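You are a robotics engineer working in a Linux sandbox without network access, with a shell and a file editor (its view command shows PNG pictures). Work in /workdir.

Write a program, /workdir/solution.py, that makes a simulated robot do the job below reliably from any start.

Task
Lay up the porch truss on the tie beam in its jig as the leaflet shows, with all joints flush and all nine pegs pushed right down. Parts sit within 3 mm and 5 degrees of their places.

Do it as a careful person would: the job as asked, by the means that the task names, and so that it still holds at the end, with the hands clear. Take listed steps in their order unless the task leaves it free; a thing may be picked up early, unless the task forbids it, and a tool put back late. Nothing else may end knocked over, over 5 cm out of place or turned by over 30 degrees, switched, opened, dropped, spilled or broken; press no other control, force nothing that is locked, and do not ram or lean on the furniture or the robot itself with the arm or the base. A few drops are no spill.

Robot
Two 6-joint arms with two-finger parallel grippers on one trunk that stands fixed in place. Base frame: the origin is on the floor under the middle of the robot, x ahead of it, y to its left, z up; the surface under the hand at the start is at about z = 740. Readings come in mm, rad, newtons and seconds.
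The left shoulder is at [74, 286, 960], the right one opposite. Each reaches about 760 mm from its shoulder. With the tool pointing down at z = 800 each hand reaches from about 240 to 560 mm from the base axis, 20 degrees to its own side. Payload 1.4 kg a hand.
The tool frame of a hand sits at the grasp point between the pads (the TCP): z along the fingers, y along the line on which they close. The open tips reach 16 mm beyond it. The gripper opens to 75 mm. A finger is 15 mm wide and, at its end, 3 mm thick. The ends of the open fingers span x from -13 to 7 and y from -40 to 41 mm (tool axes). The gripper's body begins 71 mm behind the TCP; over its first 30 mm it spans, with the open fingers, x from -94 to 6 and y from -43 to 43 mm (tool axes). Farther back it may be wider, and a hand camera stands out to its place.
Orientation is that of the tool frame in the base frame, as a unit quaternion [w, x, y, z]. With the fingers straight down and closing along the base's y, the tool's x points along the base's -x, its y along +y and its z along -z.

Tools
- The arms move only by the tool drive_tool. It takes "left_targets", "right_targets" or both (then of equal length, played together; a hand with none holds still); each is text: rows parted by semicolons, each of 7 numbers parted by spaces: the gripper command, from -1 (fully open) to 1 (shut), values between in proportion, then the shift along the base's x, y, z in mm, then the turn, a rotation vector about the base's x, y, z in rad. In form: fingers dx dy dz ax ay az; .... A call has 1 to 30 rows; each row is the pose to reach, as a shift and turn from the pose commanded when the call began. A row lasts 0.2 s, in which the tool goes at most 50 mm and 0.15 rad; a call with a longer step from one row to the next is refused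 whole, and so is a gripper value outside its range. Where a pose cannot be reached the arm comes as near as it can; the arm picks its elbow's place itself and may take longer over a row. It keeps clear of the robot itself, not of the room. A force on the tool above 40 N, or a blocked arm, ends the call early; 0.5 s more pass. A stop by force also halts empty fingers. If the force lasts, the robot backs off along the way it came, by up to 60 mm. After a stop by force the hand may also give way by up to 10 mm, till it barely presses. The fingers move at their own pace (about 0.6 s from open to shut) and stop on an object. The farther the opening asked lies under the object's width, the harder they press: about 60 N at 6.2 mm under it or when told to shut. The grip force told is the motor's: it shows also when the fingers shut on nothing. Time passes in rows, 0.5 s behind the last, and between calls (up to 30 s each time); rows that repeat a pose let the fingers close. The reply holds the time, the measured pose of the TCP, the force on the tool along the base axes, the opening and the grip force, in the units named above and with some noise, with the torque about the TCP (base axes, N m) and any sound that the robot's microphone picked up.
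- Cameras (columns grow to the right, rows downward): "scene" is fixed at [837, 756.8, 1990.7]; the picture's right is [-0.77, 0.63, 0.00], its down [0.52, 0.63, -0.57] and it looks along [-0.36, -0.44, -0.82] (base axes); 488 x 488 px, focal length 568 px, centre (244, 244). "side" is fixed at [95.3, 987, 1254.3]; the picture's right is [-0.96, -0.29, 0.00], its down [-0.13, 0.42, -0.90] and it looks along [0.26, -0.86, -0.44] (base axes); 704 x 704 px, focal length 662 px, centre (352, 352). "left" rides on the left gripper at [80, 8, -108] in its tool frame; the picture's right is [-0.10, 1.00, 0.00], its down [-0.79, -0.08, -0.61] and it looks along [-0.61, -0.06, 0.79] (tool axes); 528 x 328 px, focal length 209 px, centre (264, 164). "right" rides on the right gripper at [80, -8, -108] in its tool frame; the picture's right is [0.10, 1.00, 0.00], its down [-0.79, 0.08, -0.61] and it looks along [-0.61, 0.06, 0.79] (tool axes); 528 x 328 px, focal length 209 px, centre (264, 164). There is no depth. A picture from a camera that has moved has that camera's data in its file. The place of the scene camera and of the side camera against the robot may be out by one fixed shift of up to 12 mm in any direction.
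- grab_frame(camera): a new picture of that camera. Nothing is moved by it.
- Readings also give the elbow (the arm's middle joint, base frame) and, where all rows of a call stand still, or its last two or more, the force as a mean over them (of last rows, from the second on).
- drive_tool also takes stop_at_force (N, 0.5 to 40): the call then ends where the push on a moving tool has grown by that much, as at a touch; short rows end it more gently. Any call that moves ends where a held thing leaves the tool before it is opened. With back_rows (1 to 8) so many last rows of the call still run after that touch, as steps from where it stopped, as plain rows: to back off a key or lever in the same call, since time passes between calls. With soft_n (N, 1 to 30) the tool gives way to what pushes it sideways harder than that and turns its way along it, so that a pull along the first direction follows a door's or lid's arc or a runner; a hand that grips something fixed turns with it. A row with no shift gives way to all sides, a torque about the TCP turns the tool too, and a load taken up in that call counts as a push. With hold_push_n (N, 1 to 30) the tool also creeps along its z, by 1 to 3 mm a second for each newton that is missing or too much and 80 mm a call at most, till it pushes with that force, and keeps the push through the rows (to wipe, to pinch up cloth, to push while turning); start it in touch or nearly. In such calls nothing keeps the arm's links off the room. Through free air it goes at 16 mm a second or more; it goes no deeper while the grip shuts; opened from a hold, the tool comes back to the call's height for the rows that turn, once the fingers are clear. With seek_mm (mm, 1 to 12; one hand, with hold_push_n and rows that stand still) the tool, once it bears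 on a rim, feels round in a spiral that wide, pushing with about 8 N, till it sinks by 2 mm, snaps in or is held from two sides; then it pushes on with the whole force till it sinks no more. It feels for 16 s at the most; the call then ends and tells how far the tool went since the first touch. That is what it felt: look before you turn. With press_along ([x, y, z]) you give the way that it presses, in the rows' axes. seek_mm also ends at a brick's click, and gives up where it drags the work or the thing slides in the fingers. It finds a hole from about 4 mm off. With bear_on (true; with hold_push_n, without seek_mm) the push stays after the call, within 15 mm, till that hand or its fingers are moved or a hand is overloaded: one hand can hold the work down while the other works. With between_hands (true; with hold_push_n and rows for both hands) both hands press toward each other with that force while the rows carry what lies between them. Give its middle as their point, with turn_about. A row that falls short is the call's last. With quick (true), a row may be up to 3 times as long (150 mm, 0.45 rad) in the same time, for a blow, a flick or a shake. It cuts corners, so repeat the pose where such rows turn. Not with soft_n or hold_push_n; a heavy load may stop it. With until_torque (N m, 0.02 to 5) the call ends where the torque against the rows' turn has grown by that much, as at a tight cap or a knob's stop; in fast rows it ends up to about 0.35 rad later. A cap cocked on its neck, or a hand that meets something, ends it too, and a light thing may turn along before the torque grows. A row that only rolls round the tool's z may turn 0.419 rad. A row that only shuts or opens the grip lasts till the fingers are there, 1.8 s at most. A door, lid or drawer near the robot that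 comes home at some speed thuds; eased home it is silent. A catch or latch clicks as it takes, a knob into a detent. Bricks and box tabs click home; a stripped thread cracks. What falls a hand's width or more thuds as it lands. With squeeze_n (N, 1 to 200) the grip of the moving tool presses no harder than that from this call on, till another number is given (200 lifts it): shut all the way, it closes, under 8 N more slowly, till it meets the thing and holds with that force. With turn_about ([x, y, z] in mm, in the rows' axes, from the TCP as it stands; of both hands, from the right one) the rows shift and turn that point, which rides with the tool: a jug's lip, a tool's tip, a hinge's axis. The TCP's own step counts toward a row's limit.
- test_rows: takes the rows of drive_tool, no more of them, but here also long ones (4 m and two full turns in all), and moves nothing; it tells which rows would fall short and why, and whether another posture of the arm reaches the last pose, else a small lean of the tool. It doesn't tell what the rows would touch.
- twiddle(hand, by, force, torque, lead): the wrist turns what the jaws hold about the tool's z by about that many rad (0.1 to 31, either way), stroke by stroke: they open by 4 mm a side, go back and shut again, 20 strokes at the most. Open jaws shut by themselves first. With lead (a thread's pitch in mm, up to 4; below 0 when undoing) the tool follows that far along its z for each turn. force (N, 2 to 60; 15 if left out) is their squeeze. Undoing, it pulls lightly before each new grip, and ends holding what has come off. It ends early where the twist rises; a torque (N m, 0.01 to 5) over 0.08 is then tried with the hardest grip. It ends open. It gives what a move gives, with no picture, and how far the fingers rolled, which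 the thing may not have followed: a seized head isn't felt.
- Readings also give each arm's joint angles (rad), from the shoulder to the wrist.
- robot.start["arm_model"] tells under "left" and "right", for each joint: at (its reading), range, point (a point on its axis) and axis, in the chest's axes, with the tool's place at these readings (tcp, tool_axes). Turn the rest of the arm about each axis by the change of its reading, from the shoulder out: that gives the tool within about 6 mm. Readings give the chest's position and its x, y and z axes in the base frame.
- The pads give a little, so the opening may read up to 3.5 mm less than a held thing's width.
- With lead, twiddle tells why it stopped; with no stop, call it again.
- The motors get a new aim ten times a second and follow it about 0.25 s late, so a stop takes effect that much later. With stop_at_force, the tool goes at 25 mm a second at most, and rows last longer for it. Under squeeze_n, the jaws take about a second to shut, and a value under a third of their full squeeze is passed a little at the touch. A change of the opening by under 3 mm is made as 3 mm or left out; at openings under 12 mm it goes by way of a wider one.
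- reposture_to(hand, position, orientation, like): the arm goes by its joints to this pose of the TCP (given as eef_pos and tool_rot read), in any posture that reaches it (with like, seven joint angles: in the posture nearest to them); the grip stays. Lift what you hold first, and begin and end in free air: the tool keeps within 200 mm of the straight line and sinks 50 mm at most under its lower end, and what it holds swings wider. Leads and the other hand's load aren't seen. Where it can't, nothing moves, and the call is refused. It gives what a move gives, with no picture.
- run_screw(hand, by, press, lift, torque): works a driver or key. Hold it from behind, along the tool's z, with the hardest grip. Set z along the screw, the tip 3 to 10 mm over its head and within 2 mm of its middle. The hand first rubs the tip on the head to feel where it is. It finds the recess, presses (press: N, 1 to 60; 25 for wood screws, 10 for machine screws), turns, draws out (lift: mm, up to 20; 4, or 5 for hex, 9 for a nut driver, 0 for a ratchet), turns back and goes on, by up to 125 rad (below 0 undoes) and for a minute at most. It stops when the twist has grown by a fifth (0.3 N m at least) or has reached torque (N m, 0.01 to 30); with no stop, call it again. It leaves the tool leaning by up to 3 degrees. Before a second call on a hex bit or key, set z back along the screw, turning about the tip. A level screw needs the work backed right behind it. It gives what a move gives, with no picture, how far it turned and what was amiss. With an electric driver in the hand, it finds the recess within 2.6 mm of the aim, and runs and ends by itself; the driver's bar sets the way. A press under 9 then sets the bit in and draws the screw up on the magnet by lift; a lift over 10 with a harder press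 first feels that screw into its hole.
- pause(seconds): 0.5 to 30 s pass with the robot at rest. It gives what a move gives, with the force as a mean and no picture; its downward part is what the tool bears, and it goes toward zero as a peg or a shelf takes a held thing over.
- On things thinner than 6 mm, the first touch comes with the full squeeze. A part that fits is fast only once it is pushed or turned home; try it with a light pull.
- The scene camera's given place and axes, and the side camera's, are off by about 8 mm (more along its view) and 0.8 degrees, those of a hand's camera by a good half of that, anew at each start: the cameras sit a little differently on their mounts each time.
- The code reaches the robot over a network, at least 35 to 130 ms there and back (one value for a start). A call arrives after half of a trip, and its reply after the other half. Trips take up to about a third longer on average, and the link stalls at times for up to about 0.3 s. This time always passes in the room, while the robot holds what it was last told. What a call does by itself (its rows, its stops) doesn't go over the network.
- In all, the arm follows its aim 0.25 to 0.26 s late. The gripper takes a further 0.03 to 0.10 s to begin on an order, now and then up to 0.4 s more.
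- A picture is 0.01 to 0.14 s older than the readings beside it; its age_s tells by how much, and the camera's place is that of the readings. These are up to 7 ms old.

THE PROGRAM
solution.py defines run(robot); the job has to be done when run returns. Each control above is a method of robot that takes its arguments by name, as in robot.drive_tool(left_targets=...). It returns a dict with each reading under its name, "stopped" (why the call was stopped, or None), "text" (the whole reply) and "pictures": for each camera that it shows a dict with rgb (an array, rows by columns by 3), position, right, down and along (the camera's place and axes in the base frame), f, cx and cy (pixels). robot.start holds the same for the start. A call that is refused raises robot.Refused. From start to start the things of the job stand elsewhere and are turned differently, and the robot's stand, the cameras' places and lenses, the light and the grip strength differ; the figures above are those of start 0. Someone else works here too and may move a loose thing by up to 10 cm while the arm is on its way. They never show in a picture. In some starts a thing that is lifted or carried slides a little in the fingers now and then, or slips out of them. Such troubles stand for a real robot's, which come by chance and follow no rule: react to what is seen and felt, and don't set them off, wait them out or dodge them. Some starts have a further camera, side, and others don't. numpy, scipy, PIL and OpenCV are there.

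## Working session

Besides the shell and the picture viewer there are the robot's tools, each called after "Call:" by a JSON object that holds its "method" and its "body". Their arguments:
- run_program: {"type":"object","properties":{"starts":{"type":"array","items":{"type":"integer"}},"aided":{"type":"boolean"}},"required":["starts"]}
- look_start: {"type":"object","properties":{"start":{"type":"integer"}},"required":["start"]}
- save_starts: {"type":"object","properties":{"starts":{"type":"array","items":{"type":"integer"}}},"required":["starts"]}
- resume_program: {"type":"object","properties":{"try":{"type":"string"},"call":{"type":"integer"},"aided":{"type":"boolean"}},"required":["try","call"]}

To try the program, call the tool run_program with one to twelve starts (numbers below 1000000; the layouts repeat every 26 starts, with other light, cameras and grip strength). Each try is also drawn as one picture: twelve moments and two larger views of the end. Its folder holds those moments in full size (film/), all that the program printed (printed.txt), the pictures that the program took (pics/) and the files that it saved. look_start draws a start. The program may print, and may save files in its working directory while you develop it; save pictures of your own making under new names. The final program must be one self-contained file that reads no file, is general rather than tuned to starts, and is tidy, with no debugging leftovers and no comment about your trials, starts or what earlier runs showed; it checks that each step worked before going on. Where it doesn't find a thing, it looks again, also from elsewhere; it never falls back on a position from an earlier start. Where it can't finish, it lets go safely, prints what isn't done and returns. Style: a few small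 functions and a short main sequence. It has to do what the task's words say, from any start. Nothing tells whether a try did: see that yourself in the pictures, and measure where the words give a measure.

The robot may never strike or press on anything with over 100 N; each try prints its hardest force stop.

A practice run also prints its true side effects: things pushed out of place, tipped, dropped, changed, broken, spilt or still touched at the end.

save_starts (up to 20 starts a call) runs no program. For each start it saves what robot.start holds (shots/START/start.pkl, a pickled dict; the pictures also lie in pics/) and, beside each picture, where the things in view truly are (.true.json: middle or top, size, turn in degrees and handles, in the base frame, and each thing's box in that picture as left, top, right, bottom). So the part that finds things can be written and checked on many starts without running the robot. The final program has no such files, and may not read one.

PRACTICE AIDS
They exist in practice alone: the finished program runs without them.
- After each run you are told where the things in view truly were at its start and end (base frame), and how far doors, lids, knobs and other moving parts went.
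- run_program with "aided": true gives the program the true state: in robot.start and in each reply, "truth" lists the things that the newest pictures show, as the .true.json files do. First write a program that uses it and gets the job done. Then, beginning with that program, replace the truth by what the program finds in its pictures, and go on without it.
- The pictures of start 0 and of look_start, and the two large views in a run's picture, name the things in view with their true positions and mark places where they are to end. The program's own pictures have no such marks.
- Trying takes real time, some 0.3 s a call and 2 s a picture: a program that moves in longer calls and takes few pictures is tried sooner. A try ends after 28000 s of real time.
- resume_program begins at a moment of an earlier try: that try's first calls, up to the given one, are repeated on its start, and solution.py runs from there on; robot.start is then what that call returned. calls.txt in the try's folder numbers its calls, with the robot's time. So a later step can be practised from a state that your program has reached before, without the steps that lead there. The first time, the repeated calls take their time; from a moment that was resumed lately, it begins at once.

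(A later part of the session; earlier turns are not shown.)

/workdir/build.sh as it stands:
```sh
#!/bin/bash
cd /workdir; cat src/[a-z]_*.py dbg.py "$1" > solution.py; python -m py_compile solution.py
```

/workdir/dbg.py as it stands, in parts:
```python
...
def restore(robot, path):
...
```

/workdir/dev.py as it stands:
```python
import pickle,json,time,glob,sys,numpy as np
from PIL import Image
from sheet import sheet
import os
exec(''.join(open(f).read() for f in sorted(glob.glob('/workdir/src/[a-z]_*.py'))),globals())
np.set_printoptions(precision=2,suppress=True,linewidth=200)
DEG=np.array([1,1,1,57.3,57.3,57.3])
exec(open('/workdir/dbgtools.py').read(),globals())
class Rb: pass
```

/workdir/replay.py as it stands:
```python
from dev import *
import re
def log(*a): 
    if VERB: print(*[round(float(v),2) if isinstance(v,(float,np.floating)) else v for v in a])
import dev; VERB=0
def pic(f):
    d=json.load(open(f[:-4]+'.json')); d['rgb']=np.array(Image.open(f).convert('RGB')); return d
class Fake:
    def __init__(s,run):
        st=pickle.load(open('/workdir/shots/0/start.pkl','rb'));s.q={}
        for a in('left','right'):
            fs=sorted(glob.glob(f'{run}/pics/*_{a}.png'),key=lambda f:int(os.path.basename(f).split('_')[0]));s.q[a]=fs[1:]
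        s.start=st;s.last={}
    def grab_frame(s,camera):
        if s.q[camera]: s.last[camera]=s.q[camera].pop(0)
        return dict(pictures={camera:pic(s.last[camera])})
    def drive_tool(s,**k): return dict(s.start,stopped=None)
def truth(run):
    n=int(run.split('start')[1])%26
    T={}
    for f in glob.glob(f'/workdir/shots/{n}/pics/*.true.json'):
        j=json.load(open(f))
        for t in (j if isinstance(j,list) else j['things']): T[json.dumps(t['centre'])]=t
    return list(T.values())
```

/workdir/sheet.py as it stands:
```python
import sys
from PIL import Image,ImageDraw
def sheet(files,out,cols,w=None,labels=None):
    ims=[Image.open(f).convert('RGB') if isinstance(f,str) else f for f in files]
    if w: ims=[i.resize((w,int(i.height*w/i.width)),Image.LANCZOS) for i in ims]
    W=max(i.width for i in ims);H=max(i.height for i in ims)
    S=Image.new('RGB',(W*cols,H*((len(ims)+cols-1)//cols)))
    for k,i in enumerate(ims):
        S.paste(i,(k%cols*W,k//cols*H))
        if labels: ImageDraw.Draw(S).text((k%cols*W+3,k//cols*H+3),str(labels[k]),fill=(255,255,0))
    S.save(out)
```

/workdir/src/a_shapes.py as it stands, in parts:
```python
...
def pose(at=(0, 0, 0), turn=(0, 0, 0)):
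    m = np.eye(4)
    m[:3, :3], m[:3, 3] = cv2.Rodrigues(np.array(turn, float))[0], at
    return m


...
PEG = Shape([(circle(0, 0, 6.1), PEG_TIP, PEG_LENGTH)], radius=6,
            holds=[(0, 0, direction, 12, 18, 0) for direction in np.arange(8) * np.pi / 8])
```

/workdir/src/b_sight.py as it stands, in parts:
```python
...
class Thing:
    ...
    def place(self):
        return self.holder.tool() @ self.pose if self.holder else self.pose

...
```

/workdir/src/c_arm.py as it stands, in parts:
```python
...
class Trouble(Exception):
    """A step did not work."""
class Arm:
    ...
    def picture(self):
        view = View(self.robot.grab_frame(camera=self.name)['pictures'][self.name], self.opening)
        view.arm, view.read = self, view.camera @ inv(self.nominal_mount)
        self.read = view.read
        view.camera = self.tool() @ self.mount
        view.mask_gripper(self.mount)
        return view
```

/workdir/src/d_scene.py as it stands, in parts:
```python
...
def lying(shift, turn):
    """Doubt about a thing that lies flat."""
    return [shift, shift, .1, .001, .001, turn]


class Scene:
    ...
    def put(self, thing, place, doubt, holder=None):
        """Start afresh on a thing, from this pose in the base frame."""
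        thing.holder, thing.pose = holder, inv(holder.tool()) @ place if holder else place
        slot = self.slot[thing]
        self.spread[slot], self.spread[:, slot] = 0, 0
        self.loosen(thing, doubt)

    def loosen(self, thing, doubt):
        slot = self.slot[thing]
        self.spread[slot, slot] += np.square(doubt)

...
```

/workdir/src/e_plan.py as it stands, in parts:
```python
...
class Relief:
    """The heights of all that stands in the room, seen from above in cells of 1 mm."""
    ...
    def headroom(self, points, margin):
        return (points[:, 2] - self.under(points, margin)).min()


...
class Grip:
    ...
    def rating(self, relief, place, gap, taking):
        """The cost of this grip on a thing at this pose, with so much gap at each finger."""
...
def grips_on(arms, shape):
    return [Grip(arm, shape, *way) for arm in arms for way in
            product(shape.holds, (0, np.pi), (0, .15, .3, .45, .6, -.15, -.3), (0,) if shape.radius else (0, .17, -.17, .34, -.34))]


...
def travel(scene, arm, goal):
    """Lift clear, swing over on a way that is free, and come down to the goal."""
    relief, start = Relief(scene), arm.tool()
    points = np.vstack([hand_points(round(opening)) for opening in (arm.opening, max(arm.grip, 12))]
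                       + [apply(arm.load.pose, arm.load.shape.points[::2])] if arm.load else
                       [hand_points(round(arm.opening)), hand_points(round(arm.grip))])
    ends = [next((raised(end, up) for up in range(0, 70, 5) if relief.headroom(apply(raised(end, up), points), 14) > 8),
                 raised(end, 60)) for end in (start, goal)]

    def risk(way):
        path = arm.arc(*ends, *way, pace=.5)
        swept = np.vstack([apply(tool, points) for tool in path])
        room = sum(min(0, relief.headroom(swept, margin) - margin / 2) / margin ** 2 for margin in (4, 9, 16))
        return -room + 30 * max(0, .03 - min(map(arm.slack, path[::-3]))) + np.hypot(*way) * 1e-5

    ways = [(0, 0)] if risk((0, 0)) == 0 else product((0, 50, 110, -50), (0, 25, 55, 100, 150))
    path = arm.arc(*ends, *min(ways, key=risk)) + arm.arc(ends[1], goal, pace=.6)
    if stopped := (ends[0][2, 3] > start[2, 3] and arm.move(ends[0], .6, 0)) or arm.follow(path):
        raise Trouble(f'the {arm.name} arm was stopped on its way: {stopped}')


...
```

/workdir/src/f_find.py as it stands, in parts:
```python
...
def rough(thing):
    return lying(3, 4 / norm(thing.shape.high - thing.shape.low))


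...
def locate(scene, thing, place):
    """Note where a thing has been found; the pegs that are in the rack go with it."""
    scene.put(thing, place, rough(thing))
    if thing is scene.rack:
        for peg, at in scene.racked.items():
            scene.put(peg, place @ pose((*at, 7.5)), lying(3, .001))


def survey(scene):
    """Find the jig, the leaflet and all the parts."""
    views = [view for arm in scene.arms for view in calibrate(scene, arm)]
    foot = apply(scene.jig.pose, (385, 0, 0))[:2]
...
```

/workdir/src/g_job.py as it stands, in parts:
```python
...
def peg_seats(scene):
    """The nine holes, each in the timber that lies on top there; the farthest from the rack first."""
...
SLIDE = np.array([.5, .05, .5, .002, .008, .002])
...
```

```bash
cd /workdir; cat src/g_job.py; cat dbg.py x4.py x5.py; cat l.sh
```

```text
# ---------------------------------------------------------------- taking and laying

def new_scene(robot):
    jig, post, rack = Thing('jig', JIG), Thing('king post', POST), Thing('peg rack', RACK)
    rafters = [Thing('left rafter', RAFTER), Thing('right rafter', RAFTER.mirrored())]
    struts = [Thing('left strut', STRUT), Thing('right strut', STRUT.mirrored())]
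    cleats, pegs = [Thing('cleat', CLEAT) for _ in range(2)], [Thing('peg', PEG) for _ in range(9)]
    scene = Scene([Arm(robot, 'left'), Arm(robot, 'right')], [jig, post, rack] + rafters + struts + cleats + pegs)
    scene.jig, scene.post, scene.rack, scene.rafters, scene.struts, scene.cleats, scene.pegs = (
        jig, post, rack, rafters, struts, cleats, pegs)
    scene.racked, scene.laid = dict(zip(pegs, product((-36, 0, 36), repeat=2))), {}
    return scene


# The strokes that work a thing into its place: along, across, height, roll, pitch. One edge dips into the joint
# and slides across till it meets the wall; then the thing is lowered, and slides along till it drops.
POST_STROKES = [(-8, -3.5, 32, .12, -.11), (-8, -3.5, 26, .12, -.11), (-8, 7, 26, .12, -.11), (-8, 4, 19, .03, -.11),
                (-6, 0, 15, 0, -.11), (7, 0, 14.5, 0, -.11), (4, 0, 9, 0, -.06), (0, 0, -3, 0, 0)]
RAFTER_STROKES = [(-10, -3, 35, .19, .047), (-10, -3, 28.5, .19, .047), (-10, 8, 28.5, .19, .047), (-10, 5, 21, .04, .047),
                  (-7, 0, 16, 0, .04), (10, 0, 14, 0, .04), (-7, 0, 8, 0, .03), (0, 0, -3, 0, 0)]
STRUT_STROKES = [(-9, -3, 39, .2, .17), (-9, -3, 33, .2, .17), (-9, 9, 33, .2, .17), (-9, 4, 24, .04, .11),
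                 (-6, 0, 22, 0, .09), (4, 0, 21, 0, .08), (5, 0, 15.5, 0, .02), (3, 0, 8, 0, 0), (0, 0, -3, 0, 0)]
CLEAT_STROKES = [(2.5, -2.5, 35, .2, 0), (2.5, -2.5, 28, .2, 0), (-5, 5, 27, .2, 0), (-3, 3, 21, .04, 0), (0, 0, 16, 0, 0)]
PEG_STROKES = [(0, 0, 35, 0, 0), (0, 0, 20, 0, 0), (0, 0, 8, 0, 0), (0, 0, -3, 0, 0)]
SET_DOWN = [(0, 0, 8, 0, 0), (0, 0, -2, 0, 0)]


class Seat:
    """Where a thing belongs, as a function that gives its pose, and the strokes about a point that bring it there."""

    def __init__(self, place, strokes, at=(0, 0), direction=0., side=1):
        frame, self.place = pose((*at, 0), UP * direction), place
        self.frame = frame
        self.strokes = [frame @ pose((along, side * across, THICK), (-side * roll, 0, 0))
                        @ pose((0, 0, height - THICK), (0, pitch, 0)) @ inv(frame)
                        for along, across, height, roll, pitch in strokes]


def spanning(scene, first, here, second, there, strokes, side):
    """The seat of a timber that reaches from a hole in one timber toward a hole in another."""
    direction = np.arctan2(there[1] - here[1], there[0] - here[0])

    def place():
        a, b = apply(first.pose, (*here, 0)), apply(second.pose, (*there, 0))
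        return pose((*a[:2], scene.jig.pose[2, 3]), UP * (np.arctan2(*(b - a)[1::-1]) - direction)) @ pose(-np.r_[here, 0])

    return Seat(place, strokes, here, direction, side)


def timber_seats(scene):
    """The leaflet's steps up to the pegs, in their order."""
    jig, post, sides = scene.jig, scene.post, list(zip((1, -1), scene.rafters, scene.struts, scene.cleats))
    yield post, Seat(lambda: jig.pose, POST_STROKES)
    for s, rafter, _, _ in sides:
        yield rafter, spanning(scene, jig, (0, 230 * s), post, (216, 14 * s), RAFTER_STROKES, -s)
    for s, rafter, strut, _ in sides:
        yield strut, spanning(scene, rafter, (141, 89 * s), post, (66, 14 * s), STRUT_STROKES, -s)
    for s, rafter, _, cleat in sides:
        socket = pose(np.r_[on_rafter(133.4, 19.3), 0] * (1, s, 1), UP * s * np.pi / 4)
        yield cleat, Seat(lambda rafter=rafter, socket=socket: rafter.pose @ socket, CLEAT_STROKES)


def peg_seats(scene):
    """The nine holes, each in the timber that lies on top there; the farthest from the rack first."""
    holes = [(timber, x, y) for timber in [scene.post] + scene.rafters + scene.struts
             for x, y, z in timber.shape.holes if z == THICK]
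    seats = [Seat(lambda t=timber, x=x, y=y: pose((*apply(t.pose, (x, y, THICK))[:2], scene.jig.pose[2, 3])), PEG_STROKES)
             for timber, x, y in holes]
    return sorted(seats, key=lambda seat: -abs(seat.place()[1, 3] - scene.rack.pose[1, 3]))


def resting(place, shape):
    return Seat(lambda: place, PEG_STROKES if shape.radius else SET_DOWN)


SLIDE = np.array([.5, .05, .5, .002, .008, .002])


def watch(scene, arm, thing):
    """Look at a thing that is in the hand or before it. The fingers hide most of a peg that they hold."""
    view = arm.picture()
    scene.loosen(thing, SLIDE * bool(thing.holder))
    if thing not in scene.study(arm, view) and not (thing.holder and thing.shape is PEG):
        log('  wide look', scene.last.support.get(thing))
        scene.loosen(thing, 12 * SLIDE if thing.holder else 2 * np.array(rough(thing)))
        if thing not in scene.study(arm, view, 12, WIDE):
            raise Trouble(f'the {thing.name} is not where it was')


def close_in(scene, arm, thing, aim, heights):
    """Come down toward aim() step by step, looking before each step."""
    for k, height in enumerate(heights):
        watch(scene, arm, thing)
        if stopped := arm.move(raised(aim(), height), .3, .7 if k else 1):
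            raise Trouble(f'the {arm.name} hand was stopped: {stopped}')
    watch(scene, arm, thing)
    log('  off', step_to(aim(), arm.tool()) * DEG, 's', scene.last.support.get(thing), *(('slid', step_to(STATE['held'], thing.pose, np.zeros(3)) * DEG) if thing.holder else ()))


def widest(scene, thing, tool, width):
    """How far the fingers can be open round a thing without touching anything else."""
    relief = Relief(scene, [thing])
    return next((opening for opening in np.minimum(width + np.array([22, 18, 14, 10]), FULL_OPENING)
                 if relief.headroom(apply(tool, hand_points(opening)), 4) > 2), width + 7)


def take(scene, thing, grip):
    arm = grip.arm
    take_turn(scene, arm)
    arm.grip = max(widest(scene, thing, thing.pose @ grip.tool, grip.width), grip.width + 14)
    travel(scene, arm, raised(thing.pose @ grip.tool, 45))
    scene.loosen(thing, lying(1, .005))
    close_in(scene, arm, thing, lambda: thing.pose @ grip.tool, (28, 0))
    arm.set_grip(0)
    if abs(arm.opening - grip.width + 1) > 4:
        log('closed', arm.opening)
        arm.set_grip(min(grip.width + 14, FULL_OPENING))
        raise Trouble(f'the fingers missed the {thing.name}')
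    held, pads = inv(grip.closed), np.array([0, 0, 10])
    held = nudged(held, step_to(held, inv(arm.tool()) @ thing.pose, pads) * (1, 0, 1, 0, 1, 0), pads)
    scene.put(thing, arm.tool() @ held, (1, 1.5, 1, .015, .015, .015), arm)
    arm.load = thing
    STATE['held'] = thing.pose; log('closed', arm.opening)
    scene.racked.pop(thing, None)


def shaken(scene):
    """What has been laid can shift in its joints when it is touched."""
    for thing in scene.laid:
        scene.loosen(thing, lying(.7, .008))


def work_in(scene, arm, seat, turn):
    """Carry the held thing over its seat and make the strokes; where it sticks, lift it and begin again."""
    thing = arm.load

    def aim(stroke=seat.strokes[0]):
        return seat.place() @ stroke @ turn @ inv(thing.pose)

    for bias in (0, -1.5, 1.5, 0):
        travel(scene, arm, raised(aim(), 20))
        scene.loosen(thing, (1, .3, 1, .005, .03, .005))
        close_in(scene, arm, thing, aim, (8, 0))
        shaken(scene)
        for stroke in seat.strokes[1:]:
            tool = raised(aim(stroke), bias * (stroke is not seat.strokes[-1]))
            stopped = arm.move(tool, .15, .5 * (stroke is seat.strokes[1]))
            trace(scene, arm, seat, turn, stroke)
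            if stopped or arm.tool()[2, 3] > tool[2, 3] + 6:
                break
        else:
            return
        log('STUCK')
        arm.move(raised(arm.tool(), 30), .3, 0)
    raise Trouble(f'the {thing.name} does not go in')


def let_go(scene, arm):
    thing, place = arm.load, arm.load.place()
    arm.set_grip(widest(scene, thing, arm.tool(), arm.opening))
    arm.load = None
    scene.put(thing, place, (1, 1, 1, .01, .01, .01))
    arm.move(raised(arm.tool(), 45), .5, 0)


def sits(scene, arm, thing, seat):
    """Whether a new picture shows the thing in this seat."""
    scene.put(thing, seat.place(), (1, 1, 1, .01, .01, .015))
    seen = thing in scene.look(arm)
    log('SITS', seen, scene.last.support.get(thing), in_seat(seat, thing.pose))
    return seen and norm(apply(thing.pose, thing.shape.points) - apply(seat.place(), thing.shape.points), axis=1).max() < 4


def lay(scene, thing, seat, spares=()):
    """Bring a thing into its seat, by way of a resting place where no one grip serves."""
    for _ in range(6):
        grip, stop, turn = plan(scene, thing, seat, spares)
        arm, back = grip.arm, resting(thing.pose, thing.shape)
        log('==', thing.name, arm.name, grip.width, grip.lean, grip.roll, stop is seat, stop.place()[:3, 3])
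        try:
            take(scene, thing, grip)
            work_in(scene, arm, stop, turn)
            let_go(scene, arm)
            if not sits(scene, arm, thing, stop):
                raise Trouble(f'the {thing.name} does not sit right')
            if stop is seat:
                scene.laid[thing] = seat
                save(scene, len(scene.laid))
                return
        except Trouble as trouble:
            log('TROUBLE', trouble, arm.opening)
            if arm.load and arm.opening < 5:
                scene.put(thing, thing.place(), rough(thing))
                arm.load = None
            if arm.load:
                work_in(scene, arm, back, np.eye(4))
                let_go(scene, arm)
            else:
                find_again(scene, thing)
    raise Trouble(f'the {thing.name} could not be laid')


def build(scene):
    for thing, seat in timber_seats(scene):
        if thing not in scene.laid:
            lay(scene, thing, seat)
    seats = peg_seats(scene)
    for k, seat in enumerate(seats):
        peg = min(scene.racked, key=lambda peg: min(norm(peg.pose[:2, 3] - arm.base[:2]) for arm in scene.arms))
        lay(scene, peg, seat, seats[k + 1:])
    for arm in scene.arms:
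        take_turn(scene, arm)


# ---- dev only
import sys, pickle, time, json, traceback
from PIL import Image
np.set_printoptions(precision=2, suppress=True, linewidth=200)
DEG = np.array([1, 1, 1, 57.3, 57.3, 57.3])
exec(open('/workdir/dbgtools.py').read(), globals())
STATE = dict(calls=0, pics=0, t0=time.time(), file=None, reply=None)
def log(*a):
    if STATE['file'] is None: STATE['file'] = open('log.txt', 'w')
    print(f"[{STATE['calls']}]", *[round(float(v), 2) if isinstance(v, (float, np.floating)) else v for v in a], file=STATE['file'], flush=True)
class Spy:
    def __init__(s, robot): s.r = robot; s.start = robot.start; s.Refused = robot.Refused
    def __getattr__(s, n):
        def call(**k):
            r = getattr(s.r, n)(**k); STATE['calls'] += 1; STATE['reply'] = r
            if 'truth' in r: STATE['truth'] = r['truth']
            if n != 'grab_frame' and (r.get('stopped') or 'reach' in r['text']): log('!!', r.get('stopped'), r['text'][:200].replace('\n', ' '))
            return r
        return call
_study = Scene.study
def dump(self, view, f, out):
    if not hasattr(view, 'n'):
        view.n = STATE['pics']; STATE['pics'] += 1
        pickle.dump((np.round((np.clip(view.image, 0, 255) * 16) ** (1 / 1.5)).astype('u1'), view.free, view.focal, view.centre, f.camera,
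                     [(self.things.index(t), m, t in out) for t, m in f.places.items()]), open(f'view{view.n:03d}.pkl', 'wb'))
def study(self, arm, view, *a, **k):
    out = _study(self, arm, view, *a, **k); f = self.last; dump(self, view, f, out)
    if STATE.get('verbose'): log(f'  pic{view.n}', arm.play * DEG, ' '.join(f"{t.name[:3]}{t.name[-3:]}:{f.support[t]:.2f}" for t in f.edges if t.name != 'peg' or t.holder))
    return out
Scene.study = study
def save(scene, name):
    pickle.dump(dict(arms=[{k: getattr(a, k) for k in ('nominal_mount', 'mount', 'faults', 'play', 'grip', 'aim')} for a in scene.arms], spread=scene.spread, leaflet=scene.leaflet,
                     things=[(t.pose, t.holder and t.holder.name) for t in scene.things], calls=STATE['calls'], racked={scene.things.index(t): v for t, v in scene.racked.items()}, laid=[scene.things.index(t) for t in scene.laid], cleats=[scene.things.index(t) for t in scene.cleats],
                     views=[{k: getattr(a.open_view, k) for k in ('free', 'focal', 'centre')} for a in scene.arms]), open(f'ck_{name}.pkl', 'wb'))
    log('CHECKPOINT', name, int(time.time() - STATE['t0']))
def restore(robot, path):
    d = pickle.load(open(path, 'rb')); STATE['calls'] = d['calls']
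    st = pickle.load(open('/workdir/shots/0/start.pkl', 'rb')); st.update({k: v for k, v in robot.start.items() if k != 'pictures'}); robot.start = st
    scene = new_scene(robot); A = {a.name: a for a in scene.arms}
    for a, v, w in zip(scene.arms, d['arms'], d['views']):
        a.__dict__.update(v); a.open_view = View.__new__(View); a.open_view.__dict__.update(w)
    for t, (m, h) in zip(scene.things, d['things']):
        t.pose, t.holder = m, A.get(h)
        if h: A[h].load = t
    scene.spread, scene.leaflet = d['spread'], d['leaflet']
    if 'racked' in d:
        T = scene.things; scene.racked = {T[k]: v for k, v in d['racked'].items()}; scene.laid = {T[k]: None for k in d['laid']}; scene.cleats = [T[k] for k in d['cleats']]
    return scene
def in_seat(seat, place, turn=np.eye(4)):
    return step_to(np.eye(4), inv(seat.place() @ seat.frame) @ place @ inv(turn) @ seat.frame) * DEG
def trace(scene, arm, seat, turn, stroke):
    f = lambda v: ' '.join(f'{x:5.1f}' for x in v)
    thing = arm.load; line = f'   want {f(in_seat(seat, seat.place() @ stroke))} | read {f(in_seat(seat, thing.place(), turn))} | F {f(arm.force)}'
    if STATE.get('peek'):
        v = arm.picture(); keep = scene.spread.copy(); scene.loosen(thing, (1, .5, 2, .01, .03, .01))
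        for t in scene.known():
            if t.name.endswith(('post', 'rafter')) and not t.holder: scene.loosen(t, lying(1.5, .015))
        fit = scene.fit(arm, v, scene.known(), 3); scene.spread = keep
        line += f' | seen {f(in_seat(seat, fit.places[thing], turn))} s{fit.support.get(thing, 0):.2f} post{np.degrees(heading(fit.places[scene.post])):.2f}'
        dump(scene, v, fit, fit.confirmed); line += f' pic{v.n}'
    log(line)
def report(scene):
    for t in scene.known():
        if t.name != 'peg': log(t.name, t.middle().round(1), np.degrees(heading(t.place())))
def run(robot):
    try: experiment(Spy(robot))
    except Exception: log(' '.join(f'{f.name}:{f.lineno}' for f in traceback.extract_tb(sys.exc_info()[2])), repr(sys.exc_info()[1])); print(traceback.format_exc()[-90:])
    log('real seconds', time.time() - STATE['t0'])
def experiment(robot):
    scene = new_scene(robot)
    survey(scene); save(scene, 0)
    build(scene); log('ALL DONE'); print('ALL DONE')
def experiment(robot):
    scene = restore(robot, '/workdir/runs/018_start0/ck_7.pkl')
    build(scene); log('ALL DONE'); print('ALL DONE')
#!/bin/bash
cd /workdir; d=$(ls -d runs/* | tail -1); echo $d; cat $d/log.txt
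```

```bash
cd /workdir; python - <<'EOF'
import re
def sub(path, a, b):
    s = open(path).read(); assert s.count(a) == 1, (path, a, s.count(a)); open(path, 'w').write(s.replace(a, b))
sub('src/f_find.py', '''    scene.put(thing, place, rough(thing))
    if thing is scene.rack:
        for peg, at in scene.racked.items():
            scene.put(peg, place @ pose((*at, 7.5)), lying(3, .001))
''', '''    scene.put(thing, place, rough(thing))
    if thing is scene.rack:
        stand_pegs(scene)


def stand_pegs(scene):
    for peg, at in scene.racked.items():
        scene.put(peg, scene.rack.pose @ pose((*at, 7.5)), lying(3, .001))
''')
sub('src/g_job.py', '''    view = arm.picture()
    scene.loosen(thing, SLIDE * bool(thing.holder))
''', '''    view, thing = arm.picture(), scene.rack if thing in scene.racked else thing
    scene.loosen(thing, SLIDE * bool(thing.holder))
''')
sub('src/g_job.py', '''            raise Trouble(f'the {thing.name} is not where it was')
''', '''            raise Trouble(f'the {thing.name} is not where it was')
    stand_pegs(scene)
''')
sub('src/e_plan.py', "points), 14) > 8),", "points), 14) > 15),")
sub('src/e_plan.py', "relief.headroom(swept, margin) - margin / 2)", "relief.headroom(swept, margin) - 5 - margin / 2)")
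sub('src/g_job.py', "    return seen and norm(", "    return thing.shape is PEG or seen and norm(")
EOF
./build.sh x4.py; echo ok
```

```text
ok
```

Call:
{"method": "run_program", "body": {"starts": [29,30,32,34]}}

```text
start 29: the program ran to its end; ended at 696 s after 442 calls; force stops 0; side effects: none; picture: runs/020_start29/film.png
truly, at the start (base frame, mm): wide king post middle [451.0, 363.0, 755.0], turned -1.0 degrees; long rafter middle [509.0, 144.0, 755.0], turned 132.0 degrees; long rafter middle [460.0, -296.0, 755.0], turned -131.0 degrees; red strut middle [236.0, -541.0, 755.0], turned -114.0 degrees; red strut middle [466.0, -533.0, 755.0], turned -14.0 degrees; dovetailed cleat middle [578.0, 249.0, 755.0], turned -67.0 degrees; dovetailed cleat middle [446.0, 440.0, 755.0], turned -95.0 degrees; short peg middle [547.0, -259.0, 775.0], turned -128.0 degrees; short peg middle [524.0, -287.0, 775.0], turned -128.0 degrees; short peg middle [502.0, -315.0, 775.0], turned -128.0 degrees; short peg middle [575.0, -281.0, 775.0], turned -128.0 degrees; short peg middle [553.0, -309.0, 775.0], turned -128.0 degrees; short peg middle [530.0, -337.0, 775.0], turned -128.0 degrees; short peg middle [603.0, -303.0, 775.0], turned -128.0 degrees; short peg middle [581.0, -332.0, 775.0], turned -128.0 degrees; short peg middle [559.0, -360.0, 775.0], turned -128.0 degrees
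truly, at the end (base frame, mm): wide king post middle [404.0, -60.0, 764.0], turned 0.0 degrees; long rafter middle [388.0, 67.0, 764.0], turned 135.0 degrees; long rafter middle [388.0, -187.0, 764.0], turned -135.0 degrees; red strut middle [383.0, -14.0, 764.0], turned 45.0 degrees; red strut middle [383.0, -106.0, 764.0], turned -45.0 degrees; dovetailed cleat middle [398.0, -215.0, 764.0], turned -134.0 degrees; dovetailed cleat middle [398.0, 95.0, 764.0], turned -45.0 degrees; short peg middle [501.0, -46.0, 777.0], turned 114.0 degrees; short peg middle [426.0, 30.0, 776.0], turned -88.0 degrees; short peg middle [285.0, 170.0, 776.0], turned -67.0 degrees; short peg middle [351.0, -74.0, 776.0], turned -90.0 degrees; short peg middle [285.0, -60.0, 777.0], turned -22.0 degrees; short peg middle [351.0, -46.0, 776.0], turned -22.0 degrees; short peg middle [603.0, -303.0, 775.0], turned -128.0 degrees; short peg middle [425.0, -149.0, 777.0], turned 91.0 degrees; short peg middle [501.0, -74.0, 776.0], turned -89.0 degrees
ng.name} to its place')
<run_path>.Trouble: there is no way to bring the peg to its place

start 30: the program ran to its end; ended at 823 s after 521 calls; force stops 0; side effects: none; picture: runs/020_start30/film.png
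truly, at the start (base frame, mm): wide king post middle [414.0, 294.0, 755.0], turned -1.0 degrees; long rafter middle [516.0, 95.0, 755.0], turned 135.0 degrees; long rafter middle [526.0, -299.0, 755.0], turned -137.0 degrees; red strut middle [355.0, -652.0, 755.0], turned 56.0 degrees; red strut middle [519.0, -581.0, 755.0], turned 176.0 degrees; dovetailed cleat middle [586.0, 200.0, 755.0], turned -120.0 degrees; dovetailed cleat middle [468.0, 385.0, 755.0], turned 63.0 degrees; short peg middle [528.0, -434.0, 775.0], turned -77.0 degrees; short peg middle [537.0, -469.0, 775.0], turned -77.0 degrees; short peg middle [545.0, -504.0, 775.0], turned -77.0 degrees; short peg middle [564.0, -426.0, 775.0], turned -77.0 degrees; short peg middle [572.0, -461.0, 775.0], turned -77.0 degrees; short peg middle [580.0, -496.0, 775.0], turned -77.0 degrees; short peg middle [599.0, -418.0, 775.0], turned -77.0 degrees; short peg middle [607.0, -453.0, 775.0], turned -77.0 degrees; short peg middle [615.0, -488.0, 775.0], turned -77.0 degrees
truly, at the end (base frame, mm): wide king post middle [454.0, -110.0, 764.0], turned 0.0 degrees; long rafter middle [438.0, 18.0, 764.0], turned 135.0 degrees; long rafter middle [438.0, -237.0, 764.0], turned -135.0 degrees; red strut middle [433.0, -63.0, 764.0], turned 45.0 degrees; red strut middle [433.0, -156.0, 764.0], turned -45.0 degrees; dovetailed cleat middle [447.0, -263.0, 764.0], turned -135.0 degrees; dovetailed cleat middle [447.0, 44.0, 764.0], turned -45.0 degrees; short peg middle [334.0, 120.0, 777.0], turned 157.0 degrees; short peg middle [476.0, -20.0, 777.0], turned 133.0 degrees; short peg middle [551.0, -95.0, 776.0], turned 112.0 degrees; short peg middle [401.0, -96.0, 777.0], turned -160.0 degrees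; short peg middle [335.0, -110.0, 777.0], turned -91.0 degrees; short peg middle [551.0, -123.0, 776.0], turned -17.0 degrees; short peg middle [401.0, -124.0, 776.0], turned 180.0 degrees; short peg middle [476.0, -198.0, 777.0], turned 69.0 degrees; short peg middle [612.0, -489.0, 775.0], turned -78.0 degrees
ng.name} to its place')
<run_path>.Trouble: there is no way to bring the peg to its place

start 32: the program ran to its end; ended at 871 s after 560 calls; force stops 0; side effects: none; picture: runs/020_start32/film.png
truly, at the start (base frame, mm): wide king post middle [457.0, 433.0, 755.0], turned 2.0 degrees; long rafter middle [436.0, 154.0, 755.0], turned 140.0 degrees; long rafter middle [430.0, -268.0, 755.0], turned -139.0 degrees; red strut middle [229.0, -461.0, 755.0], turned -11.0 degrees; red strut middle [378.0, -571.0, 755.0], turned 5.0 degrees; dovetailed cleat middle [433.0, 353.0, 755.0], turned 171.0 degrees; dovetailed cleat middle [474.0, 227.0, 755.0], turned -82.0 degrees; short peg middle [424.0, -406.0, 775.0], turned -115.0 degrees; short peg middle [408.0, -439.0, 775.0], turned -115.0 degrees; short peg middle [393.0, -472.0, 775.0], turned -115.0 degrees; short peg middle [456.0, -421.0, 775.0], turned -115.0 degrees; short peg middle [441.0, -454.0, 775.0], turned -115.0 degrees; short peg middle [426.0, -487.0, 775.0], turned -115.0 degrees; short peg middle [489.0, -436.0, 775.0], turned -115.0 degrees; short peg middle [474.0, -469.0, 775.0], turned -115.0 degrees; short peg middle [459.0, -502.0, 775.0], turned -115.0 degrees
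truly, at the end (base frame, mm): wide king post middle [354.0, -60.0, 764.0], turned 0.0 degrees; long rafter middle [338.0, 67.0, 764.0], turned 135.0 degrees; long rafter middle [337.0, -187.0, 764.0], turned -135.0 degrees; red strut middle [333.0, -14.0, 764.0], turned 45.0 degrees; red strut middle [332.0, -106.0, 764.0], turned -45.0 degrees; dovetailed cleat middle [347.0, 94.0, 764.0], turned -46.0 degrees; dovetailed cleat middle [347.0, -214.0, 764.0], turned -135.0 degrees; short peg middle [451.0, -46.0, 777.0], turned -24.0 degrees; short peg middle [376.0, 29.0, 776.0], turned -136.0 degrees; short peg middle [235.0, 170.0, 776.0], turned -135.0 degrees; short peg middle [450.0, -74.0, 777.0], turned 133.0 degrees; short peg middle [234.0, -60.0, 776.0], turned -90.0 degrees; short peg middle [301.0, -46.0, 777.0], turned -90.0 degrees; short peg middle [234.0, -290.0, 777.0], turned 45.0 degrees; short peg middle [375.0, -149.0, 777.0], turned 0.0 degrees; short peg middle [300.0, -74.0, 777.0], turned 0.0 degrees
ALL DONE

start 34: the program ran to its end; ended at 119 s after 57 calls; force stops 0; side effects: none; picture: runs/020_start34/film.png
truly, at the start (base frame, mm): wide king post middle [395.0, 425.0, 755.0], turned 3.0 degrees; long rafter middle [491.0, 159.0, 755.0], turned 123.0 degrees; long rafter middle [467.0, -248.0, 755.0], turned -134.0 degrees; red strut middle [328.0, -532.0, 755.0], turned 110.0 degrees; red strut middle [583.0, -596.0, 755.0], turned 109.0 degrees; dovetailed cleat middle [500.0, 282.0, 755.0], turned -80.0 degrees; dovetailed cleat middle [545.0, 180.0, 755.0], turned -62.0 degrees; short peg middle [467.0, -348.0, 775.0], turned -54.0 degrees; short peg middle [488.0, -377.0, 775.0], turned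 -54.0 degrees; short peg middle [509.0, -406.0, 775.0], turned -54.0 degrees; short peg middle [496.0, -327.0, 775.0], turned -54.0 degrees; short peg middle [517.0, -356.0, 775.0], turned -54.0 degrees; short peg middle [538.0, -385.0, 775.0], turned -54.0 degrees; short peg middle [526.0, -306.0, 775.0], turned -54.0 degrees; short peg middle [547.0, -335.0, 775.0], turned -54.0 degrees; short peg middle [568.0, -364.0, 775.0], turned -54.0 degrees
truly, at the end (base frame, mm): wide king post middle [395.0, 425.0, 755.0], turned 3.0 degrees; long rafter middle [491.0, 159.0, 755.0], turned 123.0 degrees; long rafter middle [467.0, -248.0, 755.0], turned -134.0 degrees; red strut middle [328.0, -532.0, 755.0], turned 110.0 degrees; red strut middle [583.0, -596.0, 755.0], turned 109.0 degrees; dovetailed cleat middle [500.0, 282.0, 755.0], turned -80.0 degrees; dovetailed cleat middle [545.0, 180.0, 755.0], turned -62.0 degrees; short peg middle [467.0, -348.0, 775.0], turned -54.0 degrees; short peg middle [488.0, -377.0, 775.0], turned -54.0 degrees; short peg middle [509.0, -406.0, 775.0], turned -54.0 degrees; short peg middle [496.0, -327.0, 775.0], turned -54.0 degrees; short peg middle [517.0, -356.0, 775.0], turned -54.0 degrees; short peg middle [538.0, -385.0, 775.0], turned -54.0 degrees; short peg middle [526.0, -306.0, 775.0], turned -54.0 degrees; short peg middle [547.0, -335.0, 775.0], turned -54.0 degrees; short peg middle [568.0, -364.0, 775.0], turned -54.0 degrees
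ouble(f'the {missing[0].name} was not found')
<run_path>.Trouble: the cleat was not found
```

```bash
cd /workdir; for s in 29 30 32 34; do echo "--- $s"; grep -E "==|STUCK|TROUBLE|wide|again|found|!!|Trouble|real sec" runs/020_start$s/log.txt | cut -c1-110 | sed 's/king post/post/; s/ True / T /; s/ False / RELAY /' | awk '{printf "%s | ", $0} END {print ""}' | sed -E 's/ +/ /g; s/\.[0-9]+ / /g' ; done
```

```text
--- 29
[49] found post 0 | [49] found right rafter 0 | [49] found left rafter 0 | [49] found peg rack 0 | [53] found left strut 0 | [58] found right strut 0 | [58] found cleat 0 | [58] found cleat 0 | [58] == post left 54 0 0 T [285 -55 749. ] | [85] == left rafter left 38 0 0 T [284 -54 749.03] | [109] == right rafter right 38 0 0 T [286 -54 749.01] | [136] == left strut right 30 0 0 T [285 -56 749.09] | [163] == right strut right 30 0 0 T [285 -55 749.08] | [190] == cleat left 36 0 0 T [392 95 749.27] | [214] == cleat left 36 0 0 RELAY [276. 4. 779.09] | [232] == cleat right 36 0 0 T [ 392 -205 749.04] | [253] STUCK | [267] == peg right 12 -0 0 T [284. 175 749 ] | [289] == peg right 12 -0 0 T [426 34 749 ] | [310] == peg right 12 0 0 T [351 -40 749 ] | [332] == peg right 12 -0 0 T [500 -39 749.09] | [355] == peg right 12 0 0 T [285 -54 749 ] | [378] == peg right 12 -0 0 T [499 -67 749 ] | [399] == peg right 12 -0 0 T [350 -68 749 ] | [420] == peg right 12 -0 0 T [ 425 -143 749 ] | [442] run:1194 experiment:1200 build:1124 lay:1091 plan:741 Trouble('there is no way to bring the peg to its p | [442] real seconds 718 | 
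--- 30
[49] found post 0 | [49] found right rafter 0 | [49] found left rafter 0 | [49] found peg rack 0 | [53] found left strut 0 | [59] found right strut 0 | [59] found cleat 0 | [59] found cleat 0 | [59] == post left 54 0 0 RELAY [404 71 749.14] | [79] == post right 54 0 0 T [ 328 -113 749.04] | [106] == left rafter left 38 0 0 T [ 329. -113 749.06] | [133] == right rafter right 38 0 0 T [ 328 -113 749.07] | [160] == left strut right 30 0 0 T [ 328 -113 749.05] | [186] == right strut right 30 0 0 T [ 329 -113 749.05] | [213] == cleat left 36 0 0 T [437 36 749 ] | [237] == cleat left 36 -0 0 RELAY [234. 4. 740.] | [256] == cleat right 36 0 0 T [ 435 -263 749.07] | [278] STUCK | [292] == peg right 12 0 0 T [328 117 749.03] | [313] == peg right 12 -0 0 T [469 -24 749.02] | [335] == peg right 12 0 0 T [394 -98 749.02] | [356] == peg right 12 -0 0 T [544 -98 749.01] | [377] == peg right 12 0 0 RELAY [ 394 -127 749.03] | [398] == peg right 12 0 0 T [ 328 -112 749.04] | [418] == peg right 12 -0 0 T [ 394 -127 749.04] | [440] == peg right 12 0 0 RELAY [ 469 -201 749.04] | [460] == peg right 12 -0 0 T [ 545 -126 749.06] | [467] wide look None | [481] == peg right 12 0 0 RELAY [ 327 -342 749.06] | [501] == peg right 12 0 0 T [ 470 -201 749.09] | [521] run:1194 experiment:1200 build:1124 lay:1091 plan:741 Trouble('there is no way to bring the peg to its p | [521] real seconds 838 | 
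--- 32
[49] found post 0 | [49] found left rafter 0 | [49] found right rafter 0 | [49] found peg rack 0 | [55] found left strut 0 | [59] found right strut 0 | [59] found cleat 0 | [59] found cleat 0 | [59] == post left 54 0 0 T [239 -55 749.04] | [85] == left rafter left 38 0 0 T [239 -55 749.03] | [109] == right rafter right 38 0 0 T [240 -55 749.02] | [135] == left strut right 30 -0 0 RELAY [183 102 779.67] | [154] == left strut left 30 0 0 T [240 -56 748.99] | [183] == right strut right 30 0 0 T [240 -56 748.99] | [211] == cleat left 36 0 0 RELAY [270 -43 779.83] | [231] == cleat left 36 0 0 T [346 95 749.38] | [250] STUCK | [260] STUCK | [271] STUCK | [282] STUCK | [283] TROUBLE the cleat does not go in 36 | [292] == cleat left 36 0 0 T [345 94 749.37] | [313] == cleat left 36 0 0 RELAY [234. 4. 778.97] | [331] == cleat right 36 0 0 T [ 349 -205 748 ] | [352] STUCK | [366] == peg right 12 0 0 T [236 174 748.95] | [387] == peg right 12 0 0 T [380 34 748.96] | [409] == peg right 12 -0 0 T [455 -39 748.95] | [429] == peg right 12 0 0 T [305 -40 748.97] | [451] == peg right 12 0 0 T [240 -55 748.96] | [472] == peg right 12 0 0 T [453 -67 748.97] | [493] == peg right 12 0 0 T [305 -68 748.97] | [514] == peg right 12 0 0 T [ 381 -143 748.97] | [536] == peg right 12 0 0 T [ 241 -285 748.99] | [560] real seconds 908 | 
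--- 34
[48] found post 0 | [48] found right rafter 0 | [48] found left rafter 0 | [48] found peg rack 0 | [52] found right strut 0 | [57] found left strut 0 | [57] run:1194 experiment:1199 survey:880 Trouble('the cleat was not found') | [57] real seconds 116 | 
```

```bash
cd /workdir; sed -n '/^\[232\] ==/,/^\[267\] ==/p' runs/020_start29/log.txt | cut -c1-150; sed -n '/^\[231\] ==/,/^\[313\] ==/p' runs/020_start32/log.txt | cut -c1-150; cat t17.py; cat vw.py | head -40
```

```text
[232] == cleat right 36.8 0 0 True [ 392.94 -205.1   749.04]
[241]   off [ 0.16 -0.11 -0.44  0.13 -0.35  0.12] s 0.86
[242] closed 36.0
[249]   off [-1.59 -0.6  -0.99 -0.05  0.11 -0.06] s 0.9 slid [-0.72  0.03  1.91 -0.16  0.69 -0.2 ]
[250]    want   2.5  -2.9  28.0 -11.5   0.0  -0.0 | read   2.5  -2.3  27.3 -11.3  -0.0  -0.0 | F  -0.5  -0.2   2.4
[251]    want  -5.0   4.4  27.1 -11.5   0.0  -0.0 | read  -2.8   3.1  27.0 -11.7  -0.6   0.5 | F  -4.7  -3.6   0.6
[252]    want  -3.0   2.6  21.0  -2.3   0.0   0.0 | read  -0.6   3.0  26.0  -2.5  -0.8  -0.4 | F   3.9   2.2  14.6
[253]    want   0.0  -0.0  16.0   0.0   0.0   0.0 | read  -0.5   0.1  24.6  -0.0  -0.4  -0.7 | F   2.7   5.4  23.5
[253] STUCK
[260]   off [-0.85 -0.03 -0.03 -0.24  0.22  0.22] s 0.9 slid [-0.87 -0.02  2.03 -0.26  0.86 -0.28]
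[261]    want   2.5  -2.9  28.0 -11.5  -0.0   0.0 | read   3.1  -2.9  26.8 -11.7  -0.1   0.3 | F   0.7  -0.1   1.4
[262]    want  -5.0   4.4  27.1 -11.5  -0.0   0.0 | read  -0.5  -0.3  26.3 -12.1  -0.9   0.3 | F  -3.0  -3.0   2.5
[263]    want  -3.0   2.6  21.0  -2.3  -0.0   0.0 | read   1.0   2.2  17.1  -2.7  -1.6   0.1 | F   4.4   1.5  -1.1
[264]    want   0.0  -0.0  16.0   0.0   0.0   0.0 | read   1.8   1.0  14.1   0.2  -0.5  -0.1 | F   4.6   1.1  -1.8
[267] SITS True 0.82 [ 1.23  0.32 -0.4   0.04  0.11  0.32]
[267] CHECKPOINT 7 469
[267] == peg right 12 -0.15 0 True [284.   175.55 749.1 ]
[231] == cleat left 36.8 0 0 True [346.19  95.16 749.38]
[238]   off [ 0.06 -0.26  0.62 -0.11  0.15  0.35] s 0.81
[239] closed 36.1
[246]   off [-0.18  0.87 -0.05  0.28 -0.06 -0.07] s 0.9 slid [-0.93 -0.25  1.17 -0.8   0.56 -0.18]
[247]    want   2.5  -2.9  28.0 -11.5  -0.0   0.0 | read   2.4  -3.2  27.7 -11.6   0.1  -0.1 | F  -3.2   1.0   0.7
[248]    want  -5.0   4.4  27.1 -11.5  -0.0   0.0 | read  -2.3  -1.7  26.8 -13.0  -0.0  -0.4 | F   2.9  -0.7   1.0
[249]    want  -3.0   2.6  21.0  -2.3  -0.0   0.0 | read  -1.9  -0.4  26.8  -3.0   0.2  -0.5 | F  -1.7   2.5  13.7
[250]    want   0.0   0.0  16.0   0.0   0.0   0.0 | read  -0.6   0.5  26.1  -0.4   0.5  -0.2 | F  -1.2   0.1  23.5
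[250] STUCK
[257]   off [ 0.67  0.46  0.22 -0.06 -0.42  0.04] s 0.89 slid [-1.02 -0.28  1.31 -0.98  0.56 -0.26]
[258]    want   2.5  -2.9  28.0 -11.5  -0.0   0.0 | read   3.0  -2.7  26.7 -12.0  -0.1   0.1 | F  -1.5   1.6   3.0
[259]    want  -5.0   4.4  27.1 -11.5  -0.0   0.0 | read   1.0  -2.5  26.9 -13.2  -1.1  -0.2 | F   5.8   0.4   4.5
[260]    want  -3.0   2.6  21.0  -2.3  -0.0   0.0 | read   0.9  -0.7  26.3  -3.5  -0.5  -0.2 | F  -0.7   1.6  20.0
[260] STUCK
[267]   off [ 0.44  0.01 -0.15 -0.02 -0.25 -0.08] s 0.87 slid [-1.03 -0.27  1.31 -1.02  0.54 -0.35]
[268]    want   2.5  -2.9  28.0 -11.5  -0.0   0.0 | read   2.1  -2.3  30.1 -11.7  -0.1  -0.0 | F  -1.0   0.8   1.4
[269]    want  -5.0   4.4  27.1 -11.5  -0.0   0.0 | read  -2.5  -1.5  28.4 -12.5  -0.2  -0.5 | F   5.3  -2.1  -1.7
[270]    want  -3.0   2.6  21.0  -2.3  -0.0   0.0 | read  -2.0  -0.1  26.8  -3.3   0.1  -0.5 | F  -2.6   3.3  12.0
[271]    want   0.0   0.0  16.0   0.0   0.0   0.0 | read  -0.4   0.5  26.5  -0.5   0.5  -0.2 | F  -0.7   0.4  22.7
[271] STUCK
[278]   off [-0.28  0.15  0.49 -0.12 -0.2  -0.13] s 0.91 slid [-0.97 -0.26  1.28 -1.05  0.39 -0.39]
[279]    want   2.5  -2.9  28.0 -11.5  -0.0   0.0 | read   2.3  -2.4  28.3 -11.7   0.0  -0.1 | F  -2.4   0.9   1.1
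[280]    want  -5.0   4.4  27.1 -11.5  -0.0   0.0 | read  -1.8  -2.1  26.3 -12.9  -0.7  -0.2 | F   4.5  -1.2  -0.2
[281]    want  -3.0   2.6  21.0  -2.3  -0.0   0.0 | read  -1.4  -0.4  26.4  -3.3  -0.2  -0.1 | F  -2.0   2.4  14.5
[282]    want  -0.0   0.0  16.0   0.0   0.0   0.0 | read  -0.6   0.4  25.7  -0.4   0.2   0.0 | F  -1.2   1.4  24.4
[282] STUCK
[283] TROUBLE the cleat does not go in 36.1
[289]   off [-1.84 -0.24 -0.25  0.14 -0.3   0.01] s 0.86 slid [-0.38 -0.11  0.8  -0.76 -0.72 -0.39]
[290]    want   0.0   0.0  -2.0   0.0   0.0   0.0 | read  -0.8   0.9  -0.7   0.1   0.0   0.3 | F  -1.4  -0.5   3.3
[292] == cleat left 36.8 0 0 True [345.49  94.78 749.37]
[298]   off [-0.04 -1.37  0.51 -0.1   0.17  0.36] s 0.83
[299] closed 36.1
[306]   off [-0.17  0.33  0.62 -0.04 -0.22  0.13] s 0.84 slid [-1.09 -0.17  0.66 -0.57  0.53 -0.09]
[307]    want   2.5  -2.9  28.0 -11.5   0.0   0.0 | read   2.2  -2.8  27.9 -11.8   0.0   0.2 | F   0.0  -0.1   2.5
[308]    want  -5.0   4.4  27.1 -11.5   0.0   0.0 | read  -2.7  -2.0  26.3 -13.0  -0.3  -0.3 | F   5.8  -2.2  -1.3
[309]    want  -3.0   2.6  21.0  -2.3   0.0   0.0 | read  -2.1  -0.8  20.5  -3.5  -0.2  -0.5 | F  -2.1   3.2   0.5
[310]    want  -0.0   0.0  16.0   0.0   0.0   0.0 | read  -1.5  -1.3  15.7  -0.7   0.3  -0.4 | F  -2.8   2.2   0.9
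[313] SITS True 0.76 [ 0.23 -0.72 -0.25 -0.04  0.08 -0.33]
[313] CHECKPOINT 6 540
[313] == cleat left 36.8 0 0 False [234.     4.   778.97]
import replay,dev; from replay import *
dev.log=replay.log; replay.VERB=1
dev.travel=lambda *a:None
for run in sys.argv[1:]:
    t0=time.time();rb=Fake(run); sc=new_scene(rb); L=[]
    dev.log=lambda *a:L.append(' '.join(f'{v:.2f}' if isinstance(v,float) else str(v)[:9] for v in a if v!='found'))
    try: survey(sc)
    except Trouble as e: print('TROUBLE',e)
    print(run,int(time.time()-t0),'s',' | '.join(L))
    print('   ',' '.join(f'{t.name[:7]}({t.middle()[0]:.0f},{t.middle()[1]:.0f})' for t in sc.known() if t.name!='peg'), sc.leaflet is not None and (inv(sc.jig.pose)@sc.leaflet)[:2,3])
"usage: vw.py run n1 n2 ... [-c cols] [-z zoom] [-crop]"
from dev import *
import argparse
p=argparse.ArgumentParser();p.add_argument('run');p.add_argument('n',type=int,nargs='+');p.add_argument('-c',type=int,default=2);p.add_argument('-z',type=int,default=2);p.add_argument('-w',type=int,default=800);p.add_argument('-box',type=int,nargs=4,default=[0,0,528,270]);p.add_argument('-raw',action='store_true');a=p.parse_args()
rb=Rb();rb.start=pickle.load(open('/workdir/shots/0/start.pkl','rb'));sc=new_scene(rb);ims=[]
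for n in a.n:
    im,free,f,c,cam,pl=pickle.load(open(f'{a.run}/view{n:03d}.pkl','rb'))
    v=View.__new__(View);v.image=im.astype('f')**1.5/16;v.free,v.focal,v.centre=free,f,c
    places={sc.things[i]:m for i,m,ok in pl if sc.things[i].shape}
    ims.append(overlay(v,cam,{} if a.raw else places,a.z).crop([k*a.z for k in a.box]))
sheet(ims,'/workdir/v/a.png',a.c,w=a.w,labels=a.n)
```

```bash
cd /workdir; cat dev.py; cat replay.py; cat > t18.py <<'EOF'
from dev import *
import dev
exec(open('/workdir/dbg.py').read().split('def run(robot)')[0].replace("exec(open('/workdir/dbgtools.py').read(), globals())",''))
rb=Rb(); rb.start={}
for run in sys.argv[1:]:
    sc=restore(rb, run)
    peg=list(sc.racked)[0]; seat=peg_seats(sc)[-1]
    relief=Relief(sc,[peg]); print(peg.pose[:3,3], seat.place()[:3,3])
    for lean in (-.3,-.15,0,.15,.3,.45,.6):
        gs=[g for g in grips_on(sc.arms[1:],PEG) if g.lean==lean]
        print(lean, 'take', np.array([g.rating(relief,peg.pose,7,True) for g in gs]).round(1)); print('     fit', np.array([g.rating(relief,seat.place()@seat.strokes[-1],3,False) for g in gs]).round(1))
EOF
python t18.py runs/020_start29/ck_15.pkl runs/020_start30/ck_15.pkl | sed 's/inf/-/g; s/  */ /g'
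```

```text
import pickle,json,time,glob,sys,numpy as np
from PIL import Image
from sheet import sheet
import os
exec(''.join(open(f).read() for f in sorted(glob.glob('/workdir/src/[a-z]_*.py'))),globals())
np.set_printoptions(precision=2,suppress=True,linewidth=200)
DEG=np.array([1,1,1,57.3,57.3,57.3])
exec(open('/workdir/dbgtools.py').read(),globals())
class Rb: pass
from dev import *
import re
def log(*a): 
    if VERB: print(*[round(float(v),2) if isinstance(v,(float,np.floating)) else v for v in a])
import dev; VERB=0
def pic(f):
    d=json.load(open(f[:-4]+'.json')); d['rgb']=np.array(Image.open(f).convert('RGB')); return d
class Fake:
    def __init__(s,run):
        st=pickle.load(open('/workdir/shots/0/start.pkl','rb'));s.q={}
        for a in('left','right'):
            fs=sorted(glob.glob(f'{run}/pics/*_{a}.png'),key=lambda f:int(os.path.basename(f).split('_')[0]));s.q[a]=fs[1:]
        s.start=st;s.last={}
    def grab_frame(s,camera):
        if s.q[camera]: s.last[camera]=s.q[camera].pop(0)
        return dict(pictures={camera:pic(s.last[camera])})
    def drive_tool(s,**k): return dict(s.start,stopped=None)
def truth(run):
    n=int(run.split('start')[1])%26
    T={}
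    for f in glob.glob(f'/workdir/shots/{n}/pics/*.true.json'):
        j=json.load(open(f))
        for t in (j if isinstance(j,list) else j['things']): T[json.dumps(t['centre'])]=t
    return list(T.values())
[ 604.46 -297.05 747.86] [ 285.77 -285.45 749.1 ]
-0.3 take [- - - - - - - 1.8 - - - - - - - -]
 fit [- - - - - - - - - - - - - - - -]
-0.15 take [- - - - - - - - - - - - - - - -]
 fit [0.1 - 0.1 - 0.1 - 0.1 0.1 0.1 0.1 0.1 0.1 - 0.1 - 0.1]
0 take [- - - - - - - - - - - - - - - -]
 fit [0. - 0. - 0. - 0. 0.6 0. 0. 0.2 0. - 0. - 0. ]
0.15 take [- - - - - - - - - - - - - - - -]
 fit [- - - - - - - - - - - - - - - -]
0.3 take [- - - - - - - - 2. - 1.2 - 1.1 - 1.7 -]
 fit [- - - - - - - - - - - - - - - -]
0.45 take [- 0.6 - - - - 1.4 - 0.6 - 0.6 - 0.6 - 0.6 -]
 fit [- - - - - - - - - - - - - - - -]
0.6 take [- 1.1 - - - - 1.1 - 1.1 - 1.1 - 1.1 - 1.1 -]
 fit [- - - - - - - - - - - - - - - -]
[ 606.76 -492.16 747.96] [ 328.58 -342.52 749.09]
-0.3 take [- - - - - - - - - - - - - - - -]
 fit [- - - - - - - - - - - - - - - -]
-0.15 take [- - - - - - - - - - - - - - - -]
 fit [0.1 - 0.1 - 0.1 1.7 0.1 0.1 0.1 0.1 0.9 0.1 - 0.1 - 0.1]
0 take [- - - - - - - - - - - - - - - -]
 fit [0. - 0. - 0. - 0. 0. 0. 0. 1.5 0. - 0. - 0. ]
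0.15 take [- - - - - - - - - - - - - - - -]
 fit [- - - - - - - - - - - - - - - -]
0.3 take [- - - - - - - - - - - - - - - -]
 fit [- - - - - - - - - - - - - - - -]
0.45 take [- - - - - 1.3 - 1.3 - - - - - - - -]
 fit [- - - - - - - - - - - - - - - -]
0.6 take [- - - 1.1 - 1.1 - 1.1 - 1.1 - - - - - -]
 fit [- - - - - - - - - - - - - - - -]
```

```bash
cd /workdir; python t17.py runs/020_start34 2>&1 | tail -5
```

```text
runs/020_start34 37 s jig 0.86 607.82 | jig 0.81 541.04 | king post 0.84 | right raf 0.76 | left raft 0.63 | peg rack 0.82 | right str 0.09 | left stru 0.84 | cleat 0.61 | cleat 0.49
    jig(385,-59) king po(378,427) peg rac(507,-354) left ra(480,174) right r(456,-260) left st(309,-527) right s(324,-616) cleat(531,182) cleat(485,284) [364.41 -41.45]
```

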